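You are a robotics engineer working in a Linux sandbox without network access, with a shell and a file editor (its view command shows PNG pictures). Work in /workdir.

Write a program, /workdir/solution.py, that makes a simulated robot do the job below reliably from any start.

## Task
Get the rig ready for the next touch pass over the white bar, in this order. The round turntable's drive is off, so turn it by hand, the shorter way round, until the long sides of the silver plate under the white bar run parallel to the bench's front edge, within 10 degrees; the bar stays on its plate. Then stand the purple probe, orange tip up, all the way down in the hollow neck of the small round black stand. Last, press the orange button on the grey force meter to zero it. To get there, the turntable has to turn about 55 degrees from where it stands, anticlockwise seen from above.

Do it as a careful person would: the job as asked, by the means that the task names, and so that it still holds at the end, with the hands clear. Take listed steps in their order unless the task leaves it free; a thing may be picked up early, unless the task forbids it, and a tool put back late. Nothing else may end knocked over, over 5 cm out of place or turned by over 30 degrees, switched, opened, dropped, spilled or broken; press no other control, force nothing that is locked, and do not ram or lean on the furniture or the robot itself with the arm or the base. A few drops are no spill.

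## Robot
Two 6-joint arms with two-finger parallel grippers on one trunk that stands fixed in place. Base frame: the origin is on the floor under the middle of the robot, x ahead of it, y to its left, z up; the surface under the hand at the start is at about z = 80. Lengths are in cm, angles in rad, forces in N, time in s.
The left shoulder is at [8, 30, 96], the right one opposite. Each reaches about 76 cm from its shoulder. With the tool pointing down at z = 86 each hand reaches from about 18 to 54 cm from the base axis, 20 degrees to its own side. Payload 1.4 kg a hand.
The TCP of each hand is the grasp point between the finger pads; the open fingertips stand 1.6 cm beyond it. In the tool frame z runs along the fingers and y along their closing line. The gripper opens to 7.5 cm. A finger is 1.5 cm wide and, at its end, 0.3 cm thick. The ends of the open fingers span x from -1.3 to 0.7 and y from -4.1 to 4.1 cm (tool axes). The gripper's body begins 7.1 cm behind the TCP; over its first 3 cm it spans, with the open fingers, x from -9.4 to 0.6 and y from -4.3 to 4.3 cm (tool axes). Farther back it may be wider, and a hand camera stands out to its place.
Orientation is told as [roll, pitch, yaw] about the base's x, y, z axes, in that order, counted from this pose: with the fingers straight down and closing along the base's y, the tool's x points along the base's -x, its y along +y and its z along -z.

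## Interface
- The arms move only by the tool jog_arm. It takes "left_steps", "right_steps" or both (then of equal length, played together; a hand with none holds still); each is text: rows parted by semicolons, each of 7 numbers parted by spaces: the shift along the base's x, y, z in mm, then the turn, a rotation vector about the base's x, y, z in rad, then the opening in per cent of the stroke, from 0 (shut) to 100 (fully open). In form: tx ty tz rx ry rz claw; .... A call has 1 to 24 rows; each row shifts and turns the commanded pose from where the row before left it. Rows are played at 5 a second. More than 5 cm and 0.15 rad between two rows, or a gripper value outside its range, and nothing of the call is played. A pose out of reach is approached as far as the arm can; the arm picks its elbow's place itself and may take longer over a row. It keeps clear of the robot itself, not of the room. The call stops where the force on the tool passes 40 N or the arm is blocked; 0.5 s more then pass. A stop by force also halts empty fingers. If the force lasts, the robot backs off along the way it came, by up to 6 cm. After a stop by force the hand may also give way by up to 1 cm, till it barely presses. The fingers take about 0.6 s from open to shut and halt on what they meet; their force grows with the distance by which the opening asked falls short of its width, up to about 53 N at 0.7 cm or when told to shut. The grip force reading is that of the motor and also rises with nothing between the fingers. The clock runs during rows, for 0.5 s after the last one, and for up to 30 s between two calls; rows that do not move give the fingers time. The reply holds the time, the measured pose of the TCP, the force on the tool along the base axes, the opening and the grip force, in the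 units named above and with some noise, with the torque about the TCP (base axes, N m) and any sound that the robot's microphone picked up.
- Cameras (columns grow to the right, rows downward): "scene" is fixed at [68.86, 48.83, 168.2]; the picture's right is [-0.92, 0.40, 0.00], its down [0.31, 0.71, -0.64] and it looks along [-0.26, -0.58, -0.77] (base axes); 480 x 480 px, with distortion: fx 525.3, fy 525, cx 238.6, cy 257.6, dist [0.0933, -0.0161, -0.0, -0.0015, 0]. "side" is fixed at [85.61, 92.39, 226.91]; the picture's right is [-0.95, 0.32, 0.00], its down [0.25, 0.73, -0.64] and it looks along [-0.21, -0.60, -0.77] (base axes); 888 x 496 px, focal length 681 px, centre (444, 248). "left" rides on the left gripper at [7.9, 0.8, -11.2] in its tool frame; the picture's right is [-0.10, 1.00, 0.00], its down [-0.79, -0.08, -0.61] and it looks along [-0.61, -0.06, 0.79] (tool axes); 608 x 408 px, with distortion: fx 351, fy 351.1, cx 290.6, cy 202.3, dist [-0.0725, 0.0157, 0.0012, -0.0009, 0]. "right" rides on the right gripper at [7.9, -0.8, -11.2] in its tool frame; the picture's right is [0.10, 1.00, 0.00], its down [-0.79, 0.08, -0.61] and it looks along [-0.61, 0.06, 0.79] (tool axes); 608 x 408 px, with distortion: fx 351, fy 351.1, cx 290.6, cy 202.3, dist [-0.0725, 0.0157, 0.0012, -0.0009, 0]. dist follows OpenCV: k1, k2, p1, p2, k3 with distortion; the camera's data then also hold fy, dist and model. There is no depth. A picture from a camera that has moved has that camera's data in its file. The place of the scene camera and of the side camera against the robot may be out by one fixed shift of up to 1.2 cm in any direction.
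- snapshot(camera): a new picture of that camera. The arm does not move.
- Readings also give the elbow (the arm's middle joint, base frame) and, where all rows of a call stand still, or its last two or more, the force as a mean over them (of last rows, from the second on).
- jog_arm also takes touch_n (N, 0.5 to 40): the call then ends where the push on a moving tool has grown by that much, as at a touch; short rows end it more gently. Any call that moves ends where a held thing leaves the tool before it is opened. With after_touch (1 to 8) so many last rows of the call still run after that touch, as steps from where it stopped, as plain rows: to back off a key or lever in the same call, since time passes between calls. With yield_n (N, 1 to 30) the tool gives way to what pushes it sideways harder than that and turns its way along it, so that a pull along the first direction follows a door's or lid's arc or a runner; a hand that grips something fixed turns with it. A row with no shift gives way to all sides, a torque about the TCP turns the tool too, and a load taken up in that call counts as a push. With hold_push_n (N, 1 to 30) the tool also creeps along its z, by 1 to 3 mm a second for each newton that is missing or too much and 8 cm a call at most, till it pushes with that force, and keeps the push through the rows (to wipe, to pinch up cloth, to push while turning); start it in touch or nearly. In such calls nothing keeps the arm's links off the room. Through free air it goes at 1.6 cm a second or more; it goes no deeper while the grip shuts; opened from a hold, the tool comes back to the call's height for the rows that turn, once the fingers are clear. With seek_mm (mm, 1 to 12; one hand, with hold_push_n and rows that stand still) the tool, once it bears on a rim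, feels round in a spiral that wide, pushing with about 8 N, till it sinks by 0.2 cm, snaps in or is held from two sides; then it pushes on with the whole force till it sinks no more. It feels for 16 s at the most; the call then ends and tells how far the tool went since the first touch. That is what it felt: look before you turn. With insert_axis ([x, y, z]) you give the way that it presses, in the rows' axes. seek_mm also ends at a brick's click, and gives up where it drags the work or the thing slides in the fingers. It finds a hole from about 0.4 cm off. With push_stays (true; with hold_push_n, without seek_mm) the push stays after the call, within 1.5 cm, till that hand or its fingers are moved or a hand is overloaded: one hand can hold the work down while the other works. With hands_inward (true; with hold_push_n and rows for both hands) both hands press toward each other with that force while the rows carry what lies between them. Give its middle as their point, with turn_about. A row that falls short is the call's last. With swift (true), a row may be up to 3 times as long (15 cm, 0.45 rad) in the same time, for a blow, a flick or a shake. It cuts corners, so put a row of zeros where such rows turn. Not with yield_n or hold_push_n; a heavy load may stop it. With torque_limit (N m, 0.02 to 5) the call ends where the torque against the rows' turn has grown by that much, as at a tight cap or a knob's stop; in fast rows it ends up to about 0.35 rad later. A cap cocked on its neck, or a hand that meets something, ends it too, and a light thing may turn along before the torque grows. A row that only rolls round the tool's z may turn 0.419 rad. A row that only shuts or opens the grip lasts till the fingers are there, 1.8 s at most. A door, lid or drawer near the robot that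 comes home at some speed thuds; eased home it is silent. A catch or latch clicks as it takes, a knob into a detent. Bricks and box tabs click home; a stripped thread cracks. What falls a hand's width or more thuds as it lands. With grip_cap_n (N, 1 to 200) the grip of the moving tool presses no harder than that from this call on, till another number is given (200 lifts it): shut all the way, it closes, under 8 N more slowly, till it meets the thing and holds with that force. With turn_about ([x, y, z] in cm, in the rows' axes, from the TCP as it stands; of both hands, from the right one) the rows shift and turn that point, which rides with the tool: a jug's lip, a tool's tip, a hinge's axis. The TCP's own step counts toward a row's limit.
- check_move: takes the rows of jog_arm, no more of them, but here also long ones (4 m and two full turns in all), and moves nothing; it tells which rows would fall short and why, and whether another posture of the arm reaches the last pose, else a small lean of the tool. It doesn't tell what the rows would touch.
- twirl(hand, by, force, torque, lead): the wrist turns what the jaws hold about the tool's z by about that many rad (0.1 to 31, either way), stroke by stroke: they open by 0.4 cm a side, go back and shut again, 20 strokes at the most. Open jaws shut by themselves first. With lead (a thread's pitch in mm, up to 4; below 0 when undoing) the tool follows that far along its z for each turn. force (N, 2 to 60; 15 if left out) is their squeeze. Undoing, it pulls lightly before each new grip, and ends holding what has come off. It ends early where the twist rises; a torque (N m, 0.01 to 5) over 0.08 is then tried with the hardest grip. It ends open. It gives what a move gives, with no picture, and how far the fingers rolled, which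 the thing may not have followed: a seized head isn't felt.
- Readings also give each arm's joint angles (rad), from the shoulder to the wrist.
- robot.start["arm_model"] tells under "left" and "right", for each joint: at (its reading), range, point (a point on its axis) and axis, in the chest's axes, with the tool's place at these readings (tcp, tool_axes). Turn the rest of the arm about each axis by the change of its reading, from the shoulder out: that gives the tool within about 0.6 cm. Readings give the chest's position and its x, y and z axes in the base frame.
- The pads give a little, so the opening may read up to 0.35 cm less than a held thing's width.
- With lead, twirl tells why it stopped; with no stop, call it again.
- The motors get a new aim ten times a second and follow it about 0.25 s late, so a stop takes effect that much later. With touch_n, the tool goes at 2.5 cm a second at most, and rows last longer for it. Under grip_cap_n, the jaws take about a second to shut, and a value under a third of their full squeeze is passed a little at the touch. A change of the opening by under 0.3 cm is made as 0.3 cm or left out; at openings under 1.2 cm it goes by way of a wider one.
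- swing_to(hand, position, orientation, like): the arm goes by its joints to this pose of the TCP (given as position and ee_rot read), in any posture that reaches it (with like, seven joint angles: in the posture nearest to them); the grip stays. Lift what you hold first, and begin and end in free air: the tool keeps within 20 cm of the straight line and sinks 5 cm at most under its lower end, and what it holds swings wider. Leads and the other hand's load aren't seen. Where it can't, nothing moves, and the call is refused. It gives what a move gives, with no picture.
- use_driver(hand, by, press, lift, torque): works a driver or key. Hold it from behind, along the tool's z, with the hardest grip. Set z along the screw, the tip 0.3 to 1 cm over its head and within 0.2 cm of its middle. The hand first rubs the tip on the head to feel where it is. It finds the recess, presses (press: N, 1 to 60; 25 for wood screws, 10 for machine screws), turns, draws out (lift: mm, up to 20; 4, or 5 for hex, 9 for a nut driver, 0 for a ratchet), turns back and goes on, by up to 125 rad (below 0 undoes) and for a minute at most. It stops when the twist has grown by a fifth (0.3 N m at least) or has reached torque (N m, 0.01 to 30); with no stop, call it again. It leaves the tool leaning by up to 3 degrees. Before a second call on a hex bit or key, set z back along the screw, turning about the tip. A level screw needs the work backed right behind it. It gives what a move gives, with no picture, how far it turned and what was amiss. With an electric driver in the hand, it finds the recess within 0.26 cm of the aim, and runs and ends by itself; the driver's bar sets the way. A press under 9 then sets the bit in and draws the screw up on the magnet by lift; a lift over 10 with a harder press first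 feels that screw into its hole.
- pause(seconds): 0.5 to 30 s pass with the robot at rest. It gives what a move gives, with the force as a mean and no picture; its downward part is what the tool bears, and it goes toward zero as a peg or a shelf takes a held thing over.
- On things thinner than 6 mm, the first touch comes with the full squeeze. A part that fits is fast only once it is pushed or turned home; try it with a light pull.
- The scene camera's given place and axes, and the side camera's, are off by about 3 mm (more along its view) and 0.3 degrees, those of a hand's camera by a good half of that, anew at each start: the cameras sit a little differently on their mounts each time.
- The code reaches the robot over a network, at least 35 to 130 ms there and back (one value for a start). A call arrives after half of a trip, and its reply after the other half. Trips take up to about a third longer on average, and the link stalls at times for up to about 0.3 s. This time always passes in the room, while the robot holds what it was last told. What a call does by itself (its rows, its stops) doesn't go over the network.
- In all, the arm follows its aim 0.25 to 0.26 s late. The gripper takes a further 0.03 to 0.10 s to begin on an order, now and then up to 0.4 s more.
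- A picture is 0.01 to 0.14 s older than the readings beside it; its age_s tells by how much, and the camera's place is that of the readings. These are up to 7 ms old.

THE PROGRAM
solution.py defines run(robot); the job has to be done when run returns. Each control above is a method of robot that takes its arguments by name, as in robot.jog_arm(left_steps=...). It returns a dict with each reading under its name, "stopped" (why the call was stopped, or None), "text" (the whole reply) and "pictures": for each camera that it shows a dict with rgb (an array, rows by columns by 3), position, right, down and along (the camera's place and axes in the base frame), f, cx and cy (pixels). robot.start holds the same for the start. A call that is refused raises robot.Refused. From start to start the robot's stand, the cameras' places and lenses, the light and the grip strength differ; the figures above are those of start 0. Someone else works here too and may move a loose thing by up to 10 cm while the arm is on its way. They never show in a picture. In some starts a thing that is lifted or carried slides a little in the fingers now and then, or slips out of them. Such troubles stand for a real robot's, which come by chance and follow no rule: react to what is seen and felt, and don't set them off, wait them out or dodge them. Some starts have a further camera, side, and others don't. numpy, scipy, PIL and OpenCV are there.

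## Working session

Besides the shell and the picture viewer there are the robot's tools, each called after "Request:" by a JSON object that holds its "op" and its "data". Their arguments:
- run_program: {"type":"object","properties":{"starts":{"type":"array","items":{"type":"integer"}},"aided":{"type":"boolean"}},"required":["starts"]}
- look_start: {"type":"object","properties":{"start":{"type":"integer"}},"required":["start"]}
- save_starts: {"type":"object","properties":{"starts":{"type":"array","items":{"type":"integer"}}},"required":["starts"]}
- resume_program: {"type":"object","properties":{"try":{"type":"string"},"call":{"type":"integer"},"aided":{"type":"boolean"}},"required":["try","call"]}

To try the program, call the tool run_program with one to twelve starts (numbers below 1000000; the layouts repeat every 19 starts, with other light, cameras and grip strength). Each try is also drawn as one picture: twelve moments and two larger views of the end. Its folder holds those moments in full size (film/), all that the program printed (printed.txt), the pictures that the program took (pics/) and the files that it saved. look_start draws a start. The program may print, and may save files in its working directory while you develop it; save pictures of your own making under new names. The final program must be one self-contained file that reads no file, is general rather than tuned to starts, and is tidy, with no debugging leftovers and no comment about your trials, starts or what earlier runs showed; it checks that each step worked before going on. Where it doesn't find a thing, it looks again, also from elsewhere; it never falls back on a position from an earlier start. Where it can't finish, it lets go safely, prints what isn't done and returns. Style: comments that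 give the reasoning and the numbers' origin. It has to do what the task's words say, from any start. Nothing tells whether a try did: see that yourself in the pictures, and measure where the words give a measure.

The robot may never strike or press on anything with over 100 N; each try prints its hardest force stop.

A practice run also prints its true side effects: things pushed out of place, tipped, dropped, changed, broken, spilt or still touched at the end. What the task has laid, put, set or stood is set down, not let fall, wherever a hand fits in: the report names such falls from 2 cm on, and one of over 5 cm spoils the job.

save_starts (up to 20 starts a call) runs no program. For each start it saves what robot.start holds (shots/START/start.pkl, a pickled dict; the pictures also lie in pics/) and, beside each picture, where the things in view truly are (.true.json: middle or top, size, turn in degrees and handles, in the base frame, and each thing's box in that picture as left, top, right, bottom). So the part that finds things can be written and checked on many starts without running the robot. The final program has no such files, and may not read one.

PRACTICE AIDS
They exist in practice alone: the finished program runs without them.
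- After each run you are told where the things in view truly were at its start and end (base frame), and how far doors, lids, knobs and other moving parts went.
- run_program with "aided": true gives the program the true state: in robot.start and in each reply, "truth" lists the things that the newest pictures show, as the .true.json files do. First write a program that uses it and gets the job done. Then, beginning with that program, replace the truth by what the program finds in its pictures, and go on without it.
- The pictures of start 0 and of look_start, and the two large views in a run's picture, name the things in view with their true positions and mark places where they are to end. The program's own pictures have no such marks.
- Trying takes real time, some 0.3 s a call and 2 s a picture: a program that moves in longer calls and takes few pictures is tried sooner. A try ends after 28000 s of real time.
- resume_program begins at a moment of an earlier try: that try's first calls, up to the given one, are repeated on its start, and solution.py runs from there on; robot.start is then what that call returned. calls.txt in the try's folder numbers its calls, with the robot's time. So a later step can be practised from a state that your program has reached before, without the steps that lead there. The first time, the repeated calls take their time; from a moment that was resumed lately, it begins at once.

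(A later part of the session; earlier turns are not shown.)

```bash
cd /workdir; cat src/p1_base.py src/p2_shapes.py src/p3_view.py
```

```text
"""Ready the touch rig: turn the turntable, stand the probe, zero the meter.

Things are found by fitting their outlines to a picture. The fixed cameras give
the rough places; the hand that does the work then looks for itself, because its
readings are some degrees off but its camera and its fingers err together.
Lengths are in cm and angles in rad, in the robot's base frame.
"""
import itertools
from collections import namedtuple

import cv2
import numpy as np
from scipy.ndimage import map_coordinates, maximum_filter
from scipy.spatial.transform import Rotation

X, Y, Z = np.eye(3)
rad = np.radians
Pose = namedtuple("Pose", "at axes")


class Failed(Exception):
    """A step that cannot be finished; the text says why."""


# ---------------------------------------------------------------- geometry

def length(v):
    return np.linalg.norm(v, axis=-1)


def unit(v):
    return v / (length(v)[..., None] + 1e-12)


def flat(v):
    return v * (X + Y)


def turn(vector):
    return Rotation.from_rotvec(vector).as_matrix()


def about(axis, angle):
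    """The rotation about one of the base's axes, given by its index."""
    c, s = np.cos(angle), np.sin(angle)
    i, j = (axis + 1) % 3, (axis + 2) % 3
    matrix = np.eye(3)
    matrix[i, i], matrix[i, j], matrix[j, i], matrix[j, j] = c, -s, s, c
    return matrix


def turn_between(a, b):
    """The rotation vector that takes axes a to axes b."""
    return Rotation.from_matrix(b @ a.T).as_rotvec()


def heading(v):
    return np.arctan2(v[..., 1], v[..., 0])


def toward(angle):
    return np.stack([np.cos(angle), np.sin(angle), np.zeros_like(angle)], -1)


def wrap(angle, period=2 * np.pi):
    return (angle + period / 2) % period - period / 2


def axes_along(z, x):
    """Axes with the given z, and their x as near to the given one as may be."""
    y = unit(np.cross(z, x))
    return np.column_stack([np.cross(y, unit(z)), y, unit(z)])


def shifted(pose, by):
    return Pose(pose.at + by, pose.axes)


def compose(frame, pose):
    """A pose given in a frame, told in that frame's parent."""
    return Pose(frame.at + frame.axes @ pose.at, frame.axes @ pose.axes)


def relative(frame, pose):
    """A pose told in a frame's own axes."""
    return Pose((pose.at - frame.at) @ frame.axes, frame.axes.T @ pose.axes)


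def grid(*ticks):
    return np.stack(np.meshgrid(*ticks, indexing="ij"), -1).astype(float)


def span(half, step):
    return np.arange(-int(half / step), int(half / step) + 1) * step


# ---------------------------------------------------------------- the things
# Sizes of the rig's parts, from outlines fitted to close pictures.

BENCH = 80.0  # height of the bench top, as the task gives it
DISC_TOP, DISC_RADIUS = BENCH + 11.0, 10.4
PLATE_HALF = (6.0, 3.35)  # half length and half width of the plate and the bar's slab
PLATE_SHIFT = 2.2  # the plate lies this far to one side of the disc's middle
PLATE_LOW, SLAB_TOP, RIDGE_TOP = 2.5, 4.1, 5.95  # over the disc
RIDGE_HALF = (5.2, 0.7)
PROBE_LENGTH, PROBE_RADIUS = 14.0, 0.8
PURPLE_END, TIP_START = 9.25, 11.9  # from the probe's butt
# Gripped here it hangs nearly balanced, and the fingers stay 1 cm over the stand's neck.
GRIP_POINT = 7.3
STAND_RADIUS, BRIM_TOP, NECK_FOOT = 3.4, 0.95, 1.4
NECK_RADIUS, MOUTH_RADIUS, STAND_TOP, WELL_FLOOR = 1.32, 0.93, 5.5, 0.8
BUTTON_TOP, BUTTON_RADIUS, BUTTON_HEIGHT = BENCH + 5.6, 0.8, 0.5

GREY, CREAM, PURPLE, ORANGE = range(4)  # layers of a picture


class Outline:
    """The edges of a thing as seen from `eye`, all in the thing's own frame.

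    Each edge point has a normal, square to the line of sight, a picture layer
    and a sign: 1 where the layer rises outward, -1 where it falls, 0 for either.
    """

    def __init__(self, eye):
        self.eye = eye
        self.parts = []

    def add(self, points, tangent, outward, layer, sign):
        normals = unit(np.cross(tangent, points - self.eye))
        normals *= np.where(np.sum(normals * outward, -1, keepdims=True) < 0, -1, 1)
        self.parts.append((points, normals, np.full(len(points), layer), np.full(len(points), sign)))

    def arc(self, z, radius, first, last, count, layer, sign):
        """Part of a circle round the z axis; 0 degrees faces the eye."""
        out = toward(heading(self.eye) + rad(np.linspace(first, last, count)))
        self.add(radius * out + z * Z, np.cross(Z, out), out, layer, sign)

    def flanks(self, low, high, radius, count, layer, sign):
        """The two lines where the sight grazes a cylinder round the z axis."""
        graze = np.arccos(radius / max(length(flat(self.eye)), radius))
        for side in (1, -1):
            out = toward(heading(self.eye) + side * graze)
            self.add(radius * out + np.linspace(low, high, count)[:, None] * Z, Z, out, layer, sign)

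    def end(self, z, facing, radius, count, layer, sign):
        """The half of a cylinder's end that stands against the background."""
        middle = 180 if (self.eye[2] - z) * facing > 0 else 0
        self.arc(z, radius, middle - 70, middle + 70, count, layer, sign)

    def dome(self, z, radius, count, layer, sign):
        sight = unit(self.eye - z * Z)
        across = unit(np.cross(sight, Z))
        angle = rad(np.linspace(-80, 80, count))[:, None]
        out = np.cross(across, sight) * np.cos(angle) + across * np.sin(angle)
        self.add(z * Z + radius * out, np.cross(sight, out), out, layer, sign)

    def block(self, box, neighbour, layer, sign):
        """A box's silhouette, without the parts that overlap a neighbouring box."""
        middle, half = box
        for axis, a, b in itertools.product(range(3), (1, -1), (1, -1)):
            along, first, second = np.roll(np.eye(3), -axis, 0) * [[1], [a], [b]]
            edge = middle + (first + second) * half
            if ((self.eye - edge) @ first > 0) != ((self.eye - edge) @ second > 0):
                count = int(np.ceil(1.6 * half[axis]))
                points = edge + ((np.arange(count) * 2 + 1) / count - 1)[:, None] * along * half
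                points = points[~pierces(points, self.eye - points, neighbour)]
                self.add(points, along, first + second, layer, sign)

    def arrays(self):
        return [np.concatenate(part) for part in zip(*self.parts)]


def pierces(points, directions, box):
    """Whether the endless lines through the points pass through a box."""
    middle, half = box
    cuts = [(middle + side * (half + 0.02) - points) / (directions + 1e-9) for side in (1, -1)]
    return np.minimum(*cuts).max(-1) < np.maximum(*cuts).min(-1)


def table_shape(eye):
    """Origin in the middle of the disc's top, x along the plate, y to the bare half."""
    shape = Outline(eye)
    slab, ridge = ((np.array([0, -PLATE_SHIFT, (low + top) / 2]), np.array([*half, (top - low) / 2]))
                   for half, low, top in ((PLATE_HALF, PLATE_LOW, SLAB_TOP), (RIDGE_HALF, SLAB_TOP, RIDGE_TOP)))
    shape.block(slab, ridge, CREAM, -1)
    shape.block(ridge, slab, CREAM, -1)
    # The ridge's shaded flank still shows where glare turns the disc as white as the bar.
    near = Y if eye[1] > -PLATE_SHIFT else -Y
    crest = ridge[0] + (np.linspace(-0.85, 0.85, 8)[:, None] * X + near + Z) * ridge[1]
    shape.add(crest, X, near, GREY, 0)
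    shape.arc(0, DISC_RADIUS, -120, 120, 30, GREY, 0)
    return shape.arrays()


def stand_shape(eye):
    """Origin in the middle of the foot. Walls are darker than what lies around them."""
    shape = Outline(eye)
    # Close up, often just a strip of it shows between the fingers: sample it densely.
    n = 18 if length(eye) < 45 else 6
    shape.arc(0, STAND_RADIUS, -65, 65, 2 * n, GREY, 1)
    shape.arc(BRIM_TOP, STAND_RADIUS, -65, 65, 2 * n, GREY, -1)
    shape.arc(BRIM_TOP, STAND_RADIUS, 85, 140, n, GREY, 0)
    shape.arc(BRIM_TOP, STAND_RADIUS, -140, -85, n, GREY, 0)
    shape.arc(NECK_FOOT, NECK_RADIUS, -70, 70, n, GREY, 1)
    shape.flanks(NECK_FOOT + 0.3, STAND_TOP - 0.6, NECK_RADIUS, n, GREY, 1)
    shape.arc(STAND_TOP, MOUTH_RADIUS, -170, 170, 3 * n, GREY, 1)
    return shape.arrays()


def probe_shape(eye):
    """Origin in the butt, z toward the orange tip."""
    shape = Outline(eye)
    # The colours fade just inside the true edge, where the surface turns away.
    body, tip = PROBE_RADIUS - 0.07, PROBE_RADIUS - 0.02
    shape.flanks(0.4, PURPLE_END - 0.4, body, 14, PURPLE, -1)
    shape.end(0, -1, body, 7, PURPLE, -1)
    shape.end(PURPLE_END, 1, body, 7, PURPLE, -1)
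    shape.end(TIP_START, -1, tip, 7, ORANGE, -1)
    shape.flanks(TIP_START + 0.2, PROBE_LENGTH - tip, tip, 4, ORANGE, -1)
    shape.dome(PROBE_LENGTH - tip, tip, 9, ORANGE, -1)
    return shape.arrays()


def button_shape(eye):
    """Origin in the middle of the button's top."""
    shape = Outline(eye)
    shape.end(0, 1, BUTTON_RADIUS, 12, ORANGE, -1)
    shape.end(-BUTTON_HEIGHT, -1, BUTTON_RADIUS, 12, ORANGE, -1)
    shape.flanks(-0.8 * BUTTON_HEIGHT, -0.2 * BUTTON_HEIGHT, BUTTON_RADIUS, 3, ORANGE, -1)
    return shape.arrays()


# ---------------------------------------------------------------- pictures

Match = namedtuple("Match", "pose hits seen total")  # edge points found, in view, in all


class View:
    """One picture and its camera."""

    def __init__(self, picture, on_hand=False):
        self.on_hand = on_hand
        self.eye = np.array(picture["position"], float)
        u, _, vt = np.linalg.svd(np.column_stack([picture[k] for k in ("right", "down", "along")]))
        self.axes = u @ vt  # the given axes are rounded, so square them up
        self.focal = np.array([picture["f"], picture.get("fy", picture["f"])], float)
        self.centre = np.array([picture["cx"], picture["cy"]], float)
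        self.dist = np.array(picture.get("dist", np.zeros(5)), float)
        self.rgb = cv2.GaussianBlur(np.asarray(picture["rgb"], np.float32), (0, 0), 0.7)
        r, g, b = np.moveaxis(self.rgb, -1, 0)
        # The logarithm gives black-on-grey edges as much weight as bright ones.
        grey = 60 * np.log((r + g + b) / 3 + 8)
        self.layers = np.stack([grey, grey + 0.6 * (r - b), (r + b) / 2 - g, r - b])
        self.clear = np.zeros(r.shape, np.uint8)
        self.clear[3:-3, 3:-3] = 1

    def hide(self, points):
        """Leave out what lies behind the hull of these points."""
        cv2.fillConvexPoly(self.clear, cv2.convexHull(np.round(self.project(points)).astype(np.int32)), 0)

    def project(self, points):
        local = (points - self.eye) @ self.axes
        depth = np.maximum(local[..., 2], 1e-3)
        # Far outside the picture the lens model means nothing, so hold it there.
        x, y = (np.clip(local[..., i] / depth, -1.6, 1.6) for i in (0, 1))
        k1, k2, p1, p2, k3 = self.dist
        r2 = x * x + y * y
        gain = 1 + r2 * (k1 + r2 * (k2 + r2 * k3))
        bent = np.stack([x * gain + 2 * p1 * x * y + p2 * (r2 + 2 * x * x),
                         y * gain + 2 * p2 * x * y + p1 * (r2 + 2 * y * y)], -1)
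        return bent * self.focal + self.centre

    def ray(self, pixels):
        matrix = np.vstack([np.column_stack([np.diag(self.focal), self.centre]), Z])
        plain = cv2.undistortPoints(np.reshape(pixels, (-1, 1, 2)).astype(float), matrix, self.dist)
        rays = np.column_stack([plain[:, 0], np.ones(len(plain))]) @ self.axes.T
        return unit(rays).reshape(np.shape(pixels)[:-1] + (3,))

    def at_height(self, pixels, z):
        rays = self.ray(pixels)
        return self.eye + rays * ((z - self.eye[2]) / np.minimum(rays[..., 2:], -1e-3))

    def shows(self, points):
        u, v = np.moveaxis(np.round(self.project(points)).astype(int), -1, 0)
        rows, columns = self.clear.shape
        return self.clear[np.clip(v, 0, rows - 1), np.clip(u, 0, columns - 1)] > 0

    def sample(self, points, layers):
        u, v = np.moveaxis(self.project(points), -1, 0)
        return map_coordinates(self.layers, [layers + 0 * u, v, u], order=1, mode="nearest")

    def edges(self, shape, pose):
        """A shape's outline in the base frame; the normals are one pixel long."""
        points, normals, layers, signs = shape((self.eye - pose.at) @ pose.axes)
        points = pose.at + points @ pose.axes.T
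        pixel = np.maximum((points - self.eye) @ self.axes[:, 2:], 1) / self.focal[0]
        return points, normals @ pose.axes.T * pixel, layers, signs

    def pixel(self, at):
        """The size in cm of a pixel at that place."""
        return length(at - self.eye) / self.focal[0]

    def sweep(self, shape, places, axes, reach, enough):
        """How well a shape fits at each place: 1 where each edge steps by `enough`.

        The picture is read `reach` cm to either side of each edge.
        """
        scores = np.zeros(places.shape[:-1])
        if not scores.size:
            return scores
        # An outline hardly changes within a few degrees of view, so share it.
        cell = 0.25 * length(places - self.eye).min()
        cells = np.round(places / cell) @ [1e4, 1e2, 1]
        for index in np.unique(cells):
            group = places[cells == index]
            anchor = group.mean(0)
            edges = self.edges(shape, Pose(anchor, axes))
            points, normals, layers, signs = (part[::len(part) // 100 + 1] for part in edges)
            points = points + (group - anchor)[:, None]
            normals = normals * max(1.3, reach / self.pixel(anchor))
            step = self.sample(points + normals, layers) - self.sample(points - normals, layers)
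            # An edge of either sign also answers to grain, so it starts from below zero.
            vote = np.where(signs == 0, np.abs(step) / enough - 0.3, step * signs / enough)
            scores[cells == index] = np.mean(np.clip(vote, -1, 1) * self.shows(points), -1)
        return scores

    def fit(self, shape, guess, slack, reach):
        """Pull a shape's outline onto the picture's edges.

        `slack` says how far the guess may be out, along and about the base's
        axes. Edges are sought within `reach` cm at first, then ever nearer.
        """
        pose, stiffness = guess, np.asarray(slack, float) ** -2
        for width in np.geomspace(np.clip(reach / self.pixel(guess.at), 3, 20), 2.5, 7):
            points, normals, layers, signs = self.edges(shape, pose)
            offset, strength = self.nearest_edges(points, normals, layers, signs, width)
            seen = self.shows(points)
            trust = np.clip((strength - 3) / 6, 0, 1) * seen  # grain makes steps of about 3
            slope = normals / np.sum(normals ** 2, -1, keepdims=True)
            slope = np.column_stack([slope, np.cross(points - pose.at, slope)])
            pull = stiffness * np.r_[guess.at - pose.at, turn_between(pose.axes, guess.axes)]
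            move = np.zeros(6)
            for scale in np.maximum(width / np.arange(1, 6), 0.6):
                weight = trust / (1 + ((offset - slope @ move) / scale) ** 2) ** 2 / max(0.7, width / 4) ** 2
                move = np.linalg.solve(slope.T @ (weight[:, None] * slope) + np.diag(stiffness),
                                       slope.T @ (weight * offset) + pull)
            pose = Pose(pose.at + move[:3], turn(move[3:]) @ pose.axes)
        hits = (trust > 0.3) & (np.abs(offset - slope @ move) < 1)
        return Match(pose, hits.sum(), seen.sum(), len(seen))

    def nearest_edges(self, points, normals, layers, signs, width):
        """Offset in pixels and height of the best step along each normal."""
        ticks = span(width + 1, 0.5)
        along = np.cross(unit(points - self.eye), normals)
        line = points[:, None] + ticks[:, None] * normals[:, None]
        profile = np.mean([self.sample(line + k * along[:, None], layers[:, None]) for k in (-1.5, 0, 1.5)], 0)
        step, ticks = profile[:, 4:] - profile[:, :-4], ticks[2:-2]
        step = np.where(signs[:, None] == 0, np.abs(step), step * signs[:, None])
        best = np.argmax(step * (1 - 0.4 * (ticks / width) ** 2), 1)
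        inner = np.clip(best, 1, len(ticks) - 2)
        a, b, c = (step[np.arange(len(step)), inner + k] for k in (-1, 0, 1))
        between = np.clip(0.5 * (a - c) / np.minimum(a - 2 * b + c, -1e-6), -1, 1)
        return ticks[inner] + 0.5 * between, np.where(best == inner, b, 0)

    def patches(self, hue_from, hue_to, saturation):
        """The pixel sets of one colour, largest first; hues are in degrees."""
        hue, sat, value = np.moveaxis(cv2.cvtColor(self.rgb, cv2.COLOR_RGB2HSV), -1, 0)
        mask = (hue > hue_from) & (hue < hue_to) & (sat > saturation) & (sat * value > 18) & (self.clear > 0)
        count, labels, stats, _ = cv2.connectedComponentsWithStats(mask.astype(np.uint8))
        order = sorted(range(1, count), key=lambda i: -stats[i, cv2.CC_STAT_AREA])
        return [np.argwhere(labels == i)[:, ::-1] for i in order[:25] if stats[i, cv2.CC_STAT_AREA] >= 6]


def peaks(scores, count):
    """Indices of the highest local maxima."""
    tops = np.argwhere(scores == maximum_filter(scores, 5))
    return [tuple(i) for i in tops[np.argsort(-scores[tuple(tops.T)])[:count]]]
```

```bash
cd /workdir; cat src/p4_find.py src/p5_arm.py
```

```text
# ---------------------------------------------------------------- finding things
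# Each finder gives a pose, or None where too little of the outline is there.

HAND_SLACK = [1.5, 1.5, 1.5, rad(4), rad(4), rad(4)]  # a hand camera is 2 to 6 degrees off
FIXED_SLACK = [1.5, 1.5, 0.5, rad(0.3), rad(0.3), rad(10)]  # a fixed one only 0.3 degrees


def best_fit(view, shape, guesses, reach, share, slack=None):
    """The best of the fitted guesses, if that share of its edges in view is found."""
    slack = slack or (HAND_SLACK if view.on_hand else FIXED_SLACK)
    matches = [view.fit(shape, guess, slack, reach) for guess in guesses]
    sound = [m for m in matches if m.hits >= share * max(m.seen, 0.6 * m.total)]
    return max(sound, key=lambda m: m.hits).pose if sound else None


def find_table(view):
    guesses = []
    angles = np.arange(0, 2 * np.pi, rad(10))
    # A hand camera's tilt error makes the table seem up to 3 cm high or low.
    for height in DISC_TOP + (span(3, 1.5) if view.on_hand else np.zeros(1)):
        slabs = grid(np.arange(45, 100), np.arange(-45, 45), [height])[:, :, 0]
        # The bar's slab is white, so try only the bright places.
        grey = view.sample(slabs + SLAB_TOP * Z, GREY) * view.shows(slabs + SLAB_TOP * Z)
        bright = (maximum_filter(grey, 3) > grey.max() - 25) & (grey > 0)
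        scores = np.zeros(bright.shape + angles.shape)
        for i, angle in enumerate(angles):
            axes = about(2, angle)
            scores[bright, i] = view.sweep(table_shape, slabs[bright] + PLATE_SHIFT * axes[:, 1], axes, 0.6, 25)
        guesses += [Pose(slabs[i, j] + PLATE_SHIFT * toward(angles[k] + np.pi / 2), about(2, angles[k]))
                    for i, j, k in peaks(scores, 6)]
    return best_fit(view, table_shape, guesses, 1.0, 0.62)


def find_table_again(view, table):
    """For a fixed camera, once the disc has been turned about its known middle."""
    places = table.at + grid(span(1.6, 0.8), span(1.6, 0.8), [0])[:, :, 0]
    axes = [about(2, heading(table.axes[:, 0]) + angle) for angle in span(rad(81), rad(5))]
    scores = np.stack([view.sweep(table_shape, places, a, 0.5, 25) for a in axes], -1)
    return best_fit(view, table_shape, [Pose(places[i, j], axes[k]) for i, j, k in peaks(scores, 3)], 0.8, 0.62)


def find_table_near(view, table):
    """For a hand camera, whose error shifts the table but hardly turns it."""
    places = table.at + grid(span(4, 1), span(4, 0.5), span(4, 0.5))
    scores = view.sweep(table_shape, places, table.axes, 0.3, 25)
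    return best_fit(view, table_shape, [Pose(places[i], table.axes) for i in peaks(scores, 5)], 1.0, 0.62)


def find_front_edge(view):
    """The heading of the bench's front edge: a long line with lighter floor before it."""
    angles = np.pi / 2 + span(rad(25), rad(0.5))
    along, across = toward(angles)[:, None, None], toward(angles - np.pi / 2)[:, None, None]
    points = (np.arange(18, 45, 0.4)[:, None] * X + BENCH * Z)[:, None] + span(55, 2)[:, None] * along
    step = view.sample(points - 0.5 * across, GREY) - view.sample(points + 0.5 * across, GREY)
    votes = np.sum(np.clip(step / 20, -1, 1) * view.shows(points), -1).max(1)
    return angles[np.argmax(votes)] if votes.max() > 15 else None  # 15 votes are 30 cm of edge


def find_stand(view):
    places = grid(np.arange(25, 75, 0.35), np.arange(-55, 55, 0.35), [BENCH])[:, :, 0]
    tried = view.shows(places + STAND_TOP * Z) & (view.pixel(places) < (0.15 if view.on_hand else 1))
    scores = np.zeros(tried.shape)
    scores[tried] = view.sweep(stand_shape, places[tried], np.eye(3), 0.22, 14)
    return best_fit(view, stand_shape, [Pose(places[i], np.eye(3)) for i in peaks(scores, 6)], 0.5,
                    0.5 if view.on_hand else 0.68)


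def find_mouth(view, stand):
    """The stand through the gap between the fingers, where only its place is in doubt."""
    places = stand.at + grid(span(0.9, 0.1), span(0.9, 0.1), [0])[:, :, 0]
    scores = view.sweep(stand_shape, places, stand.axes, 0.1, 14)
    slack = [0.5, 0.5, 0.2, rad(0.5), rad(0.5), rad(0.5)]
    matches = [view.fit(stand_shape, Pose(places[i], stand.axes), slack, 0.2) for i in peaks(scores, 3)]
    best = max(matches, key=lambda m: m.hits)
    return best.pose if best.hits >= max(0.45 * best.seen, 18) else None


def orange_patches(view):
    return view.patches(8, 40, 0.5)


def find_lying_probe(view):
    guesses = []
    level = BENCH + PROBE_RADIUS
    tips = [view.at_height(patch.mean(0), level) for patch in orange_patches(view)]
    for patch in view.patches(255, 325, 0.3)[:3]:
        body = view.at_height(patch, level).mean(0)
        for tip in tips:
            if 4 < length(tip - body) < 14:
                along = unit(tip - body)
                guesses.append(Pose(tip - along * (PROBE_LENGTH + TIP_START) / 2, axes_along(along, Z)))
    return best_fit(view, probe_shape, guesses, 0.8, 0.35)


def find_held_probe(view, hand, held):
    """Its pose in the tool frame; between flat pads it can only slide or swing in their plane."""
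    grip = held.at + GRIP_POINT * held.axes[:, 2]
    slides = grid(span(1, 0.25), [0], span(3.5, 0.25))[:, 0] @ (hand.axes @ held.axes).T
    swings = [about(1, angle) @ held.axes for angle in span(rad(31), rad(5))]
    starts = [compose(hand, Pose(grip - GRIP_POINT * axes[:, 2], axes)) for axes in swings]
    scores = np.stack([view.sweep(probe_shape, start.at + slides, start.axes, 0.15, 20) for start in starts])
    guesses = [compose(hand, held)] + [shifted(starts[k], slides[i, j]) for k, i, j in peaks(scores, 3)]
    probe = best_fit(view, probe_shape, guesses, 0.3, 0.4, [1, 1, 1, 0.1, 0.1, 0.1])
    if probe is None:
        return None
    probe = relative(hand, probe)
    return Pose(probe.at, axes_along(probe.axes[:, 2], held.axes[:, 0]))


def find_standing_probe(view, stand):
    """The probe upright in the stand's neck, at whatever depth."""
    lifts = np.arange(0, STAND_TOP, 0.3)
    places = stand.at + grid(span(0.9, 0.3), span(0.9, 0.3), WELL_FLOOR + lifts) @ stand.axes.T
    scores = view.sweep(probe_shape, places, stand.axes, 0.2, 20)
    slack = [0.4, 0.4, 1.5, rad(3), rad(3), rad(3)]
    return best_fit(view, probe_shape, [Pose(places[i], stand.axes) for i in peaks(scores, 3)], 0.4, 0.3, slack)


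def find_button(view):
    """Of the orange things, the button is the round one with a teal button 4.4 cm from it."""
    guesses = []
    marks = [view.at_height(patch.mean(0), BUTTON_TOP) for patch in view.patches(160, 200, 0.3)]
    for patch in orange_patches(view):
        top = view.at_height(patch.mean(0), BUTTON_TOP - BUTTON_HEIGHT / 2) + BUTTON_HEIGHT / 2 * Z
        if any(2.5 < length(top - mark) < 6.5 for mark in marks):
            guesses.append(Pose(top, np.eye(3)))
    return best_fit(view, button_shape, guesses, 0.4, 0.55)


def find_button_near(view, button):
    """Close up the teal button may be out of the picture; the size gives the distance."""
    guesses = []
    for patch in orange_patches(view):
        middle = view.eye + view.ray(patch.mean(0)) * length(button.at - view.eye)
        if length(middle - button.at) < 5:
            guesses.append(Pose(middle + BUTTON_HEIGHT / 2 * Z, np.eye(3)))
    return best_fit(view, button_shape, guesses, 0.4, 0.55)


# ---------------------------------------------------------------- the arms
# Link sizes and joint ranges are those of robot.start["arm_model"].

UPPER_ARM, FOREARM, WRIST_LINK = 26.4, np.array([-6, 0, 24.5]), 7.4
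WRIST_TO_TCP = np.array([4.4, 0, 16.625])
ELBOW_CRANK = np.arctan2(-FOREARM[0], FOREARM[2])
# The elbow is kept 0.15 rad short of straight, where the arm goes slack.
JOINT_LOW = np.array([-2.58, -1.535, ELBOW_CRANK + 0.15, -1.535, -1.535, -2.059])
JOINT_HIGH = np.array([2.58, 2.059, 3.054, 1.535, 1.535, 2.059])
DOWN = np.diag([-1.0, 1.0, -1.0])  # tool axes with the fingers straight down
FINGERTIP = np.array([0.65, 0, 1.6])  # the corner that is lowest when the hand leans
CAMERA = np.array([7.9, 0, -11.2])
STROKE = 7.5


class Slipped(Failed):
    """The probe has left the fingers."""


def tool_axes(bearing, lean):
    """Fingers leaning from straight down toward a bearing, the camera behind them."""
    return about(2, bearing) @ about(1, -lean) @ DOWN


def placed(axes, point, at):
    """The hand pose that puts a point of the tool frame at a place."""
    return Pose(at - axes @ point, axes)


class Arm:
    """Moves are sent as steps from the measured pose, so the sag is carried along."""

    def __init__(self, link, name):
        self.link, self.name = link, name
        self.side = 1 if name == "left" else -1
        self.base = np.array([6, 30 * self.side, 96.0])
        self.claw = 100
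        self.held = None  # the probe's pose in the tool frame

    @property
    def pose(self):
        reading = self.link.reading
        return Pose(np.array(reading[self.name + "_position"], float),
                    Rotation.from_euler("xyz", reading[self.name + "_ee_rot"]).as_matrix() @ DOWN)

    @property
    def width(self):
        return self.link.reading[self.name + "_width"]

    def joints(self, pose):
        """Inverse kinematics; a pose beyond reach gives a straight elbow."""
        wrist = pose.at - pose.axes @ WRIST_TO_TCP - self.base
        swing = heading(wrist)
        axes = about(2, -swing) @ pose.axes
        yaw = np.arcsin(np.clip(axes[1, 2], -1, 1))
        pitch = np.arctan2(axes[0, 2], axes[2, 2]) % (2 * np.pi)
        rest = (about(1, pitch) @ about(0, -yaw)).T @ axes
        out = length(flat(wrist)) - 2 - WRIST_LINK * np.sin(pitch)
        up = wrist[2] - WRIST_LINK * np.cos(pitch)
        fore = length(FOREARM)
        bend = np.arccos(np.clip((out ** 2 + up ** 2 - UPPER_ARM ** 2 - fore ** 2) / (2 * UPPER_ARM * fore), -1, 1))
        shoulder = np.arctan2(out, up) - np.arctan2(fore * np.sin(bend), UPPER_ARM + fore * np.cos(bend))
        elbow = bend + ELBOW_CRANK
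        return np.array([swing, shoulder, elbow, pitch - shoulder - elbow, yaw, heading(rest[:, 0])])

    def chain(self, joints):
        """Forward kinematics: the hand's pose and the places of the joints."""
        axes = about(2, joints[0])
        points = [self.base + axes @ (2 * X)]
        for angle, part in zip(joints[1:4], (UPPER_ARM * Z, FOREARM, WRIST_LINK * Z)):
            axes = axes @ about(1, angle)
            points.append(points[-1] + axes @ part)
        axes = axes @ about(0, -joints[4]) @ about(2, joints[5])
        return Pose(points[-1] + axes @ WRIST_TO_TCP, axes), np.array(points)

    def ease(self, *poses):
        """The least distance in rad of any joint from its limit, over these poses."""
        joints = np.array([self.joints(pose) for pose in poses])
        return np.minimum(joints - JOINT_LOW, JOINT_HIGH - joints).min()

    def spheres(self, joints, opening=None):
        """Balls (x, y, z, radius) that enclose the arm; the two fingertips come first."""
        pose, (_, elbow, pitch, yaw) = self.chain(joints)
        half = (self.width if opening is None else opening) / 2
        balls = [(x, side * y, z, radius) for x, y, z, radius in
                 ((-0.2, half + 0.2, 0.9, 1.0), (-2.0, half + 0.3, -3.5, 2.6),
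                  (-2.0, half / 2 + 1.5, -8.5, 3.4), (-7.0, half / 2 + 1.5, -8.5, 3.4)) for side in (1, -1)]
        balls += [(-4.4, 0, -13, 4), (3.5, 0, -12, 1.8), (*CAMERA, 2.4)]
        if self.held is not None:
            balls += [(*(self.held.at + s * self.held.axes[:, 2]), PROBE_RADIUS) for s in np.linspace(0.8, 13.2, 6)]
        balls = np.array(balls)
        balls[:, :3] = pose.at + balls[:, :3] @ pose.axes.T
        links = np.vstack([np.linspace(elbow, pitch, 5), yaw])
        return np.vstack([balls, np.column_stack([links, np.full(len(links), 4.2)])])

    def follow(self, path):
        """Play poses as rows. Tells whether all of them were played."""
        rows = [" ".join(f"{v:.4f}" for v in (*10 * (b.at - a.at), *turn_between(a.axes, b.axes), self.claw))
                for a, b in zip([self.pose, *path], path)]
        for first in range(0, len(rows), 24):
            stopped = self.link.jog(self.name, rows[first:first + 24])
            if self.held is not None and self.claw == 0 and ("left the tool" in (stopped or "") or self.width < 0.7):
                self.held = None
                raise Slipped("the probe slipped out of the fingers")
            if stopped:
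                return False
        return True

    def line(self, goal, step=2.0):
        start = self.pose
        spin = turn_between(start.axes, goal.axes)
        count = int(max(length(goal.at - start.at) / step, length(spin) / 0.12)) + 1
        return self.follow([Pose(start.at + (goal.at - start.at) * k, turn(spin * k) @ start.axes)
                            for k in np.arange(1, count + 1) / count])

    def shift(self, by, step=2.0):
        return self.line(shifted(self.pose, by), step)

    def settle(self, goal, tolerance, tries=5):
        """Go to a pose and send what friction left undone, till the reading agrees."""
        for _ in range(tries):
            now = self.pose
            aligned = length(turn_between(now.axes, goal.axes)) < 0.02
            if aligned and length(goal.at - now.at) < tolerance:
                break
            if not self.line(Pose(goal.at, now.axes if aligned else goal.axes)):
                raise Failed(f"the {self.name} arm was stopped on its way")

    def lower(self, goal, push, beyond, step, axis=Z, exact=np.inf, until=lambda: False):
        """Sink along an axis to the pose where a touch is due, and up to `beyond` past it.

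        The force readings are mostly friction, so a touch is told from the hand
        falling behind its orders; it ends `push` cm behind. Every step also sends
        the sideways error, since a pressed arm creeps outward, and the hand barely
        sinks while that error is over `exact`. Returns what was sent in vain.
        """
        excess = np.zeros(3)
        for _ in range(60):
            before = self.pose.at
            gap = (before - goal.at) @ axis
            # Friction alone can swallow 1.1 cm where the joints turn back.
            if gap < -beyond or -excess @ axis > (push if gap < 0.8 else max(push, 1.4)) or until():
                break
            aside = goal.at + gap * axis - before
            sink = min(step, gap + beyond + 0.1) if length(aside) < exact else step / 4
            if not self.shift(aside - sink * axis):
                break
            moved = self.pose.at - before
            excess = excess + aside - sink * axis - moved if -moved @ axis < 0.6 * sink else np.zeros(3)
        return excess

    def grip(self, opening):
        """Open to so many cm; 0 shuts with full force."""
        self.claw = 100 * opening / STROKE
        self.follow([self.pose] * 4)
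```

```bash
cd /workdir; cat src/p6_room.py src/p7_turn.py
```

```text
# ---------------------------------------------------------------- looking and getting about

class Link:
    """The robot and its newest readings."""

    def __init__(self, robot):
        self.robot, self.reading = robot, robot.start
        self.fixed = [name for name in ("scene", "side") if name in robot.start["pictures"]]
        self.pictures = dict(robot.start["pictures"])  # good until an arm moves
        self.clicks = 0

    def jog(self, hand, rows):
        self.reading = self.robot.jog_arm(**{hand + "_steps": ";".join(rows)})
        self.pictures = {}
        self.clicks += "click" in str(self.reading.get("heard", ""))
        return self.reading["stopped"]

    def view(self, camera):
        if camera not in self.pictures:
            self.pictures[camera] = self.robot.snapshot(camera=camera)["pictures"][camera]
        return View(self.pictures[camera], on_hand=camera not in self.fixed)


class Room:
    """Where things were last seen, and ways for the arms between them."""

    def __init__(self, robot):
        self.link = Link(robot)
        self.arms = [Arm(self.link, name) for name in ("left", "right")]
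        self.parked = set()
        self.table = self.stand = None
        self.probe_stands = False

    def other(self, arm):
        return self.arms[1 - self.arms.index(arm)]

    def hand_view(self, arm):
        """The hand's picture, less what its fingers and the probe in them hide."""
        view, hand = self.link.view(arm.name), arm.pose
        hulls = [grid([-9.4, 1.2], [-5.5, 5.5], [-6.7, -9.5]).reshape(-1, 3)]
        half = arm.width / 2 + 0.1  # the pads give, so the opening reads small
        for side in (1, -1):
            # A finger's corners, as (x, z, thickness), from the tip to the root.
            corners = ((0.75, 1.7, 0.3), (-1.3, 1.7, 0.3), (0.75, -4.5, 2.2), (0.75, -7.1, 2.4), (-9.4, -7.1, 2.4))
            hulls.append(np.array([(x, side * (half + y), z) for x, z, thick in corners for y in (0, thick)]))
        if arm.held is not None:
            arm.held = find_held_probe(view, hand, arm.held) or arm.held
            rings = (PROBE_RADIUS + 0.05) * toward(rad(np.arange(0, 360, 20))) + grid([0], [0], [0, PROBE_LENGTH])[0, 0, :, None]
            hulls.append(arm.held.at + rings.reshape(-1, 3) @ arm.held.axes.T)
        for points in hulls:
            view.hide(hand.at + points @ hand.axes.T)
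        return view

    def fixed_look(self, finder):
        for camera in self.link.fixed:
            found = finder(self.link.view(camera))
            if found is not None:
                return found
        return None

    def locate(self, name, finder, spots, distance):
        """Ask the fixed cameras, again with the arms drawn back, then look with a free hand."""
        found = self.fixed_look(finder)
        free = [arm for arm in self.arms if arm.held is None]
        if found is None and not self.parked.issuperset(free):
            for arm in free:
                self.park(arm)
            found = self.fixed_look(finder)
        for spot in spots:
            if found is not None:
                break
            for arm in sorted(free, key=lambda arm: length(spot - arm.base)):
                pose = self.vantage(arm, spot, distance)
                if pose is not None:
                    self.travel(arm, pose)
                    found = finder(self.hand_view(arm))
                    break
        if found is None:
            raise Failed(f"the {name} was not found")
        return found

    def vantage(self, arm, spot, distance):
        """The steepest pose that has the spot in the free part of the hand's picture."""
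        sight = unit(np.array([-0.38, 0, 0.93]))  # in the tool frame, just past the fingertips
        for lean in rad(np.arange(10, 61, 5)):
            pose = placed(tool_axes(heading(spot - arm.base), lean), CAMERA + distance * sight, spot)
            if arm.ease(pose) > 0.1 and self.clearance(arm, arm.joints(pose)) > 1.5:
                return pose
        return None

    def clearance(self, arm, joints, floor=BENCH + STAND_TOP, opening=None, skip=0, alone=False):
        """The arm's least distance from things, leaving out its first `skip` balls.

        On the way about, the floor is as high as the stand, which may have been moved.
        """
        balls = arm.spheres(joints, opening)[skip:]
        at, radii = balls[:, :3], balls[:, 3]
        gaps = [at[:, 2] - floor]

        def obstacle(sideways, top):
            gaps.append(np.hypot(np.maximum(sideways, 0), np.maximum(at[:, 2] - top, 0)))

        def post(middle, radius, top):
            obstacle(length(flat(at - middle)) - radius, top)

        if self.table is None:
            obstacle(58 - at[:, 0], DISC_TOP + RIDGE_TOP)  # the back of the bench is still unknown
        else:
            post(self.table.at, DISC_RADIUS, DISC_TOP)
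            post(self.table.at - PLATE_SHIFT * self.table.axes[:, 1], np.hypot(*PLATE_HALF), DISC_TOP + RIDGE_TOP)
            # The meter and the controller flank the turntable; their knobs stand 8.5 cm high.
            offset = at - self.table.at
            obstacle(np.hypot(np.maximum(-21 - offset[:, 0], 0), np.maximum(20 - abs(offset[:, 1]), 0)), BENCH + 8.5)
        if self.stand is not None:
            post(self.stand.at, STAND_RADIUS, BENCH + BRIM_TOP)
            post(self.stand.at, NECK_RADIUS, BENCH + (WELL_FLOOR + PROBE_LENGTH if self.probe_stands else STAND_TOP))
        other = self.other(arm)
        if not alone:
            others = other.spheres(other.joints(other.pose))
            gaps.append(np.min(length(at[:, None] - others[:, :3]) - others[:, 3], 1))
        return np.min(np.array(gaps) - radii)

    def travel(self, arm, goal):
        """Go by the joints, raising the shoulder at both ends as far as the room needs."""
        if self.other(arm).held is None and self.other(arm) not in self.parked:
            self.park(self.other(arm))
        self.swing(arm, goal)
        self.parked.discard(arm)

    def swing(self, arm, goal):
        first, last = arm.joints(arm.pose), arm.joints(goal)
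        needed = min(2.0, self.clearance(arm, first) - 0.3, self.clearance(arm, last) - 0.3)
        for lift in (0, 0.1, 0.2, 0.35, 0.5, 0.7):
            raised = lift * np.eye(6)[1]
            stops = [first, first - raised, last - raised, last] if lift else [first, last]
            path = [joints for a, b in zip(stops, stops[1:]) for joints in joint_steps(arm, a, b)]
            if all(self.clearance(arm, joints) >= needed for joints in path):
                arm.follow([arm.chain(joints)[0] for joints in path])
                if length(arm.pose.at - goal.at) > 4:
                    raise Failed(f"the {arm.name} arm was stopped on its way")
                return
        raise Failed(f"there is no clear way for the {arm.name} arm")

    def park(self, arm):
        """Up and out beside the shoulder, clear of the bench and of the other arm."""
        if arm not in self.parked:
            self.swing(arm, Pose(np.array([34, 43 * arm.side, 98.0]), tool_axes(rad(25) * arm.side, rad(15))))
            self.parked.add(arm)


def joint_steps(arm, first, last):
    """Evenly spaced joint values whose rows stay within 5 cm and 0.15 rad, with room to spare."""
    for count in itertools.count(1):
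        path = np.linspace(first, last, count + 1)
        poses = [arm.chain(joints)[0] for joints in path]
        if all(length(b.at - a.at) < 3.5 and length(turn_between(a.axes, b.axes)) < 0.13
               for a, b in zip(poses, poses[1:])):
            return list(path[1:])


# ---------------------------------------------------------------- step 1: the turntable
# The frame sits right under the disc, so the rim can't be pinched. Shut fingers
# drag the bare half of the disc instead, and never come near the plate or the bar.

TOLD_TURN = rad(55)
DRAG_RADIUS = 8.0  # 2.4 cm inside the rim


def plate_heading(table):
    return heading(table.axes[:, 0])


def locate_table(room):
    spots = [np.array([78, y, DISC_TOP + 2]) for y in (5, -15, 25)]
    return room.locate("turntable", find_table, spots, 34)


def turn_table(room):
    room.table = locate_table(room)
    # The task's "about 55 degrees" checks the measured edge, and stands in where it is hidden.
    goal = plate_heading(room.table) + TOLD_TURN
    edge = room.fixed_look(find_front_edge)
    if edge is not None and abs(wrap(edge - goal, np.pi)) < rad(10):
        goal = edge
    push = 2.2  # at this reach the arm presses with about 1.2 N for each cm
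    for stroke in range(6):
        error = wrap(goal - plate_heading(room.table), np.pi)
        if abs(error) < rad(3 + stroke):  # well inside the 10 degrees allowed
            return
        push = drag_disc(room, goal, push)
        room.table = room.fixed_look(lambda view: find_table_again(view, room.table)) or locate_table(room)
    error = wrap(goal - plate_heading(room.table), np.pi)
    if abs(error) > rad(9):
        raise Failed(f"the plate is still {np.degrees(abs(error)):.0f} degrees off")


def plan_drag(room, angle):
    """The arm, its axes and the place on the disc to start from, as a heading from the middle."""
    table, options = room.table, []
    starts = heading(table.axes[:, 1]) + span(rad(41), rad(5))
    for arm, start, lean in itertools.product(room.arms, starts, rad(np.arange(45, 81, 5))):
        tips = table.at + DRAG_RADIUS * toward(start + np.linspace(0, 1.15 * angle, 3))
        axes = tool_axes(heading(tips[1] - arm.base), lean)
        ease = arm.ease(*(placed(axes, FINGERTIP, tip + z * Z) for tip in tips for z in (-2, 4)))
        # A stroke across the arm's line is the surest: pressing then can't turn the disc.
        skew = abs(wrap(start + angle / 2 - heading(arm.base - table.at)))
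        options.append((min(ease, 0.3) - 0.15 * skew - 0.1 * lean, ease, arm, axes, start))
    for _, ease, arm, axes, start in sorted(options, key=lambda option: -option[0]):
        pose = placed(axes, FINGERTIP, table.at + DRAG_RADIUS * toward(start) + 2 * Z)
        if ease > 0 and room.clearance(arm, arm.joints(pose), BENCH, 0, skip=2, alone=True) > 0.5:
            return arm, axes, start
    raise Failed("the turntable is out of reach")


def drag_disc(room, goal, push):
    """One touch of the disc. Returns how hard the next one should press."""
    arm, axes, start = plan_drag(room, wrap(goal - plate_heading(room.table), np.pi))
    table = room.table
    lookout = room.vantage(arm, table.at + 2 * Z, 32)
    if lookout is not None:
        room.travel(arm, lookout)
    arm.grip(0)
    if lookout is not None:
        table = find_table_near(room.hand_view(arm), table) or table

    def on_disc(phase, height):
        return placed(axes, FINGERTIP, flat(table.at + DRAG_RADIUS * toward(phase)) + height * Z)

    # Seen from the hand the disc seems tilted, so take its height at the very spot.
    top = table.at[2] - DRAG_RADIUS * toward(start) @ table.axes[:, 2]
    room.travel(arm, on_disc(start, top + 7))
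    arm.settle(on_disc(start, top + 3), 0.6, 2)
    excess = arm.lower(on_disc(start, top), push, 3.5, 0.7)
    for _ in range(5):
        before = plate_heading(room.table)
        error = wrap(goal - before, np.pi)
        tip = arm.pose.at + arm.pose.axes @ FINGERTIP
        phases = heading(tip - table.at) + np.linspace(0, error, int(abs(error) / rad(6)) + 2)[1:]
        path = [on_disc(phase, tip[2]) for phase in phases]
        if abs(error) < rad(2) or arm.ease(*path) < -0.05 or abs(wrap(phases[0] - heading(room.table.axes[:, 1]))) > rad(55):
            break
        played = arm.follow(path)
        seen = room.fixed_look(lambda view: find_table_again(view, room.table))
        if seen is None or not played:
            break
        room.table = seen
        # The soft arm takes up the first 2 cm (15 degrees); past that, the finger is slipping.
        if abs(error) - abs(wrap(plate_heading(seen) - before, np.pi)) > rad(25):
            push = min(push + 1.5, 7)
            break
    arm.shift(-excess + 1.5 * Z, 1.0)
    arm.shift(6 * Z - 3 * unit(flat(axes[:, 2])))
    return push
```

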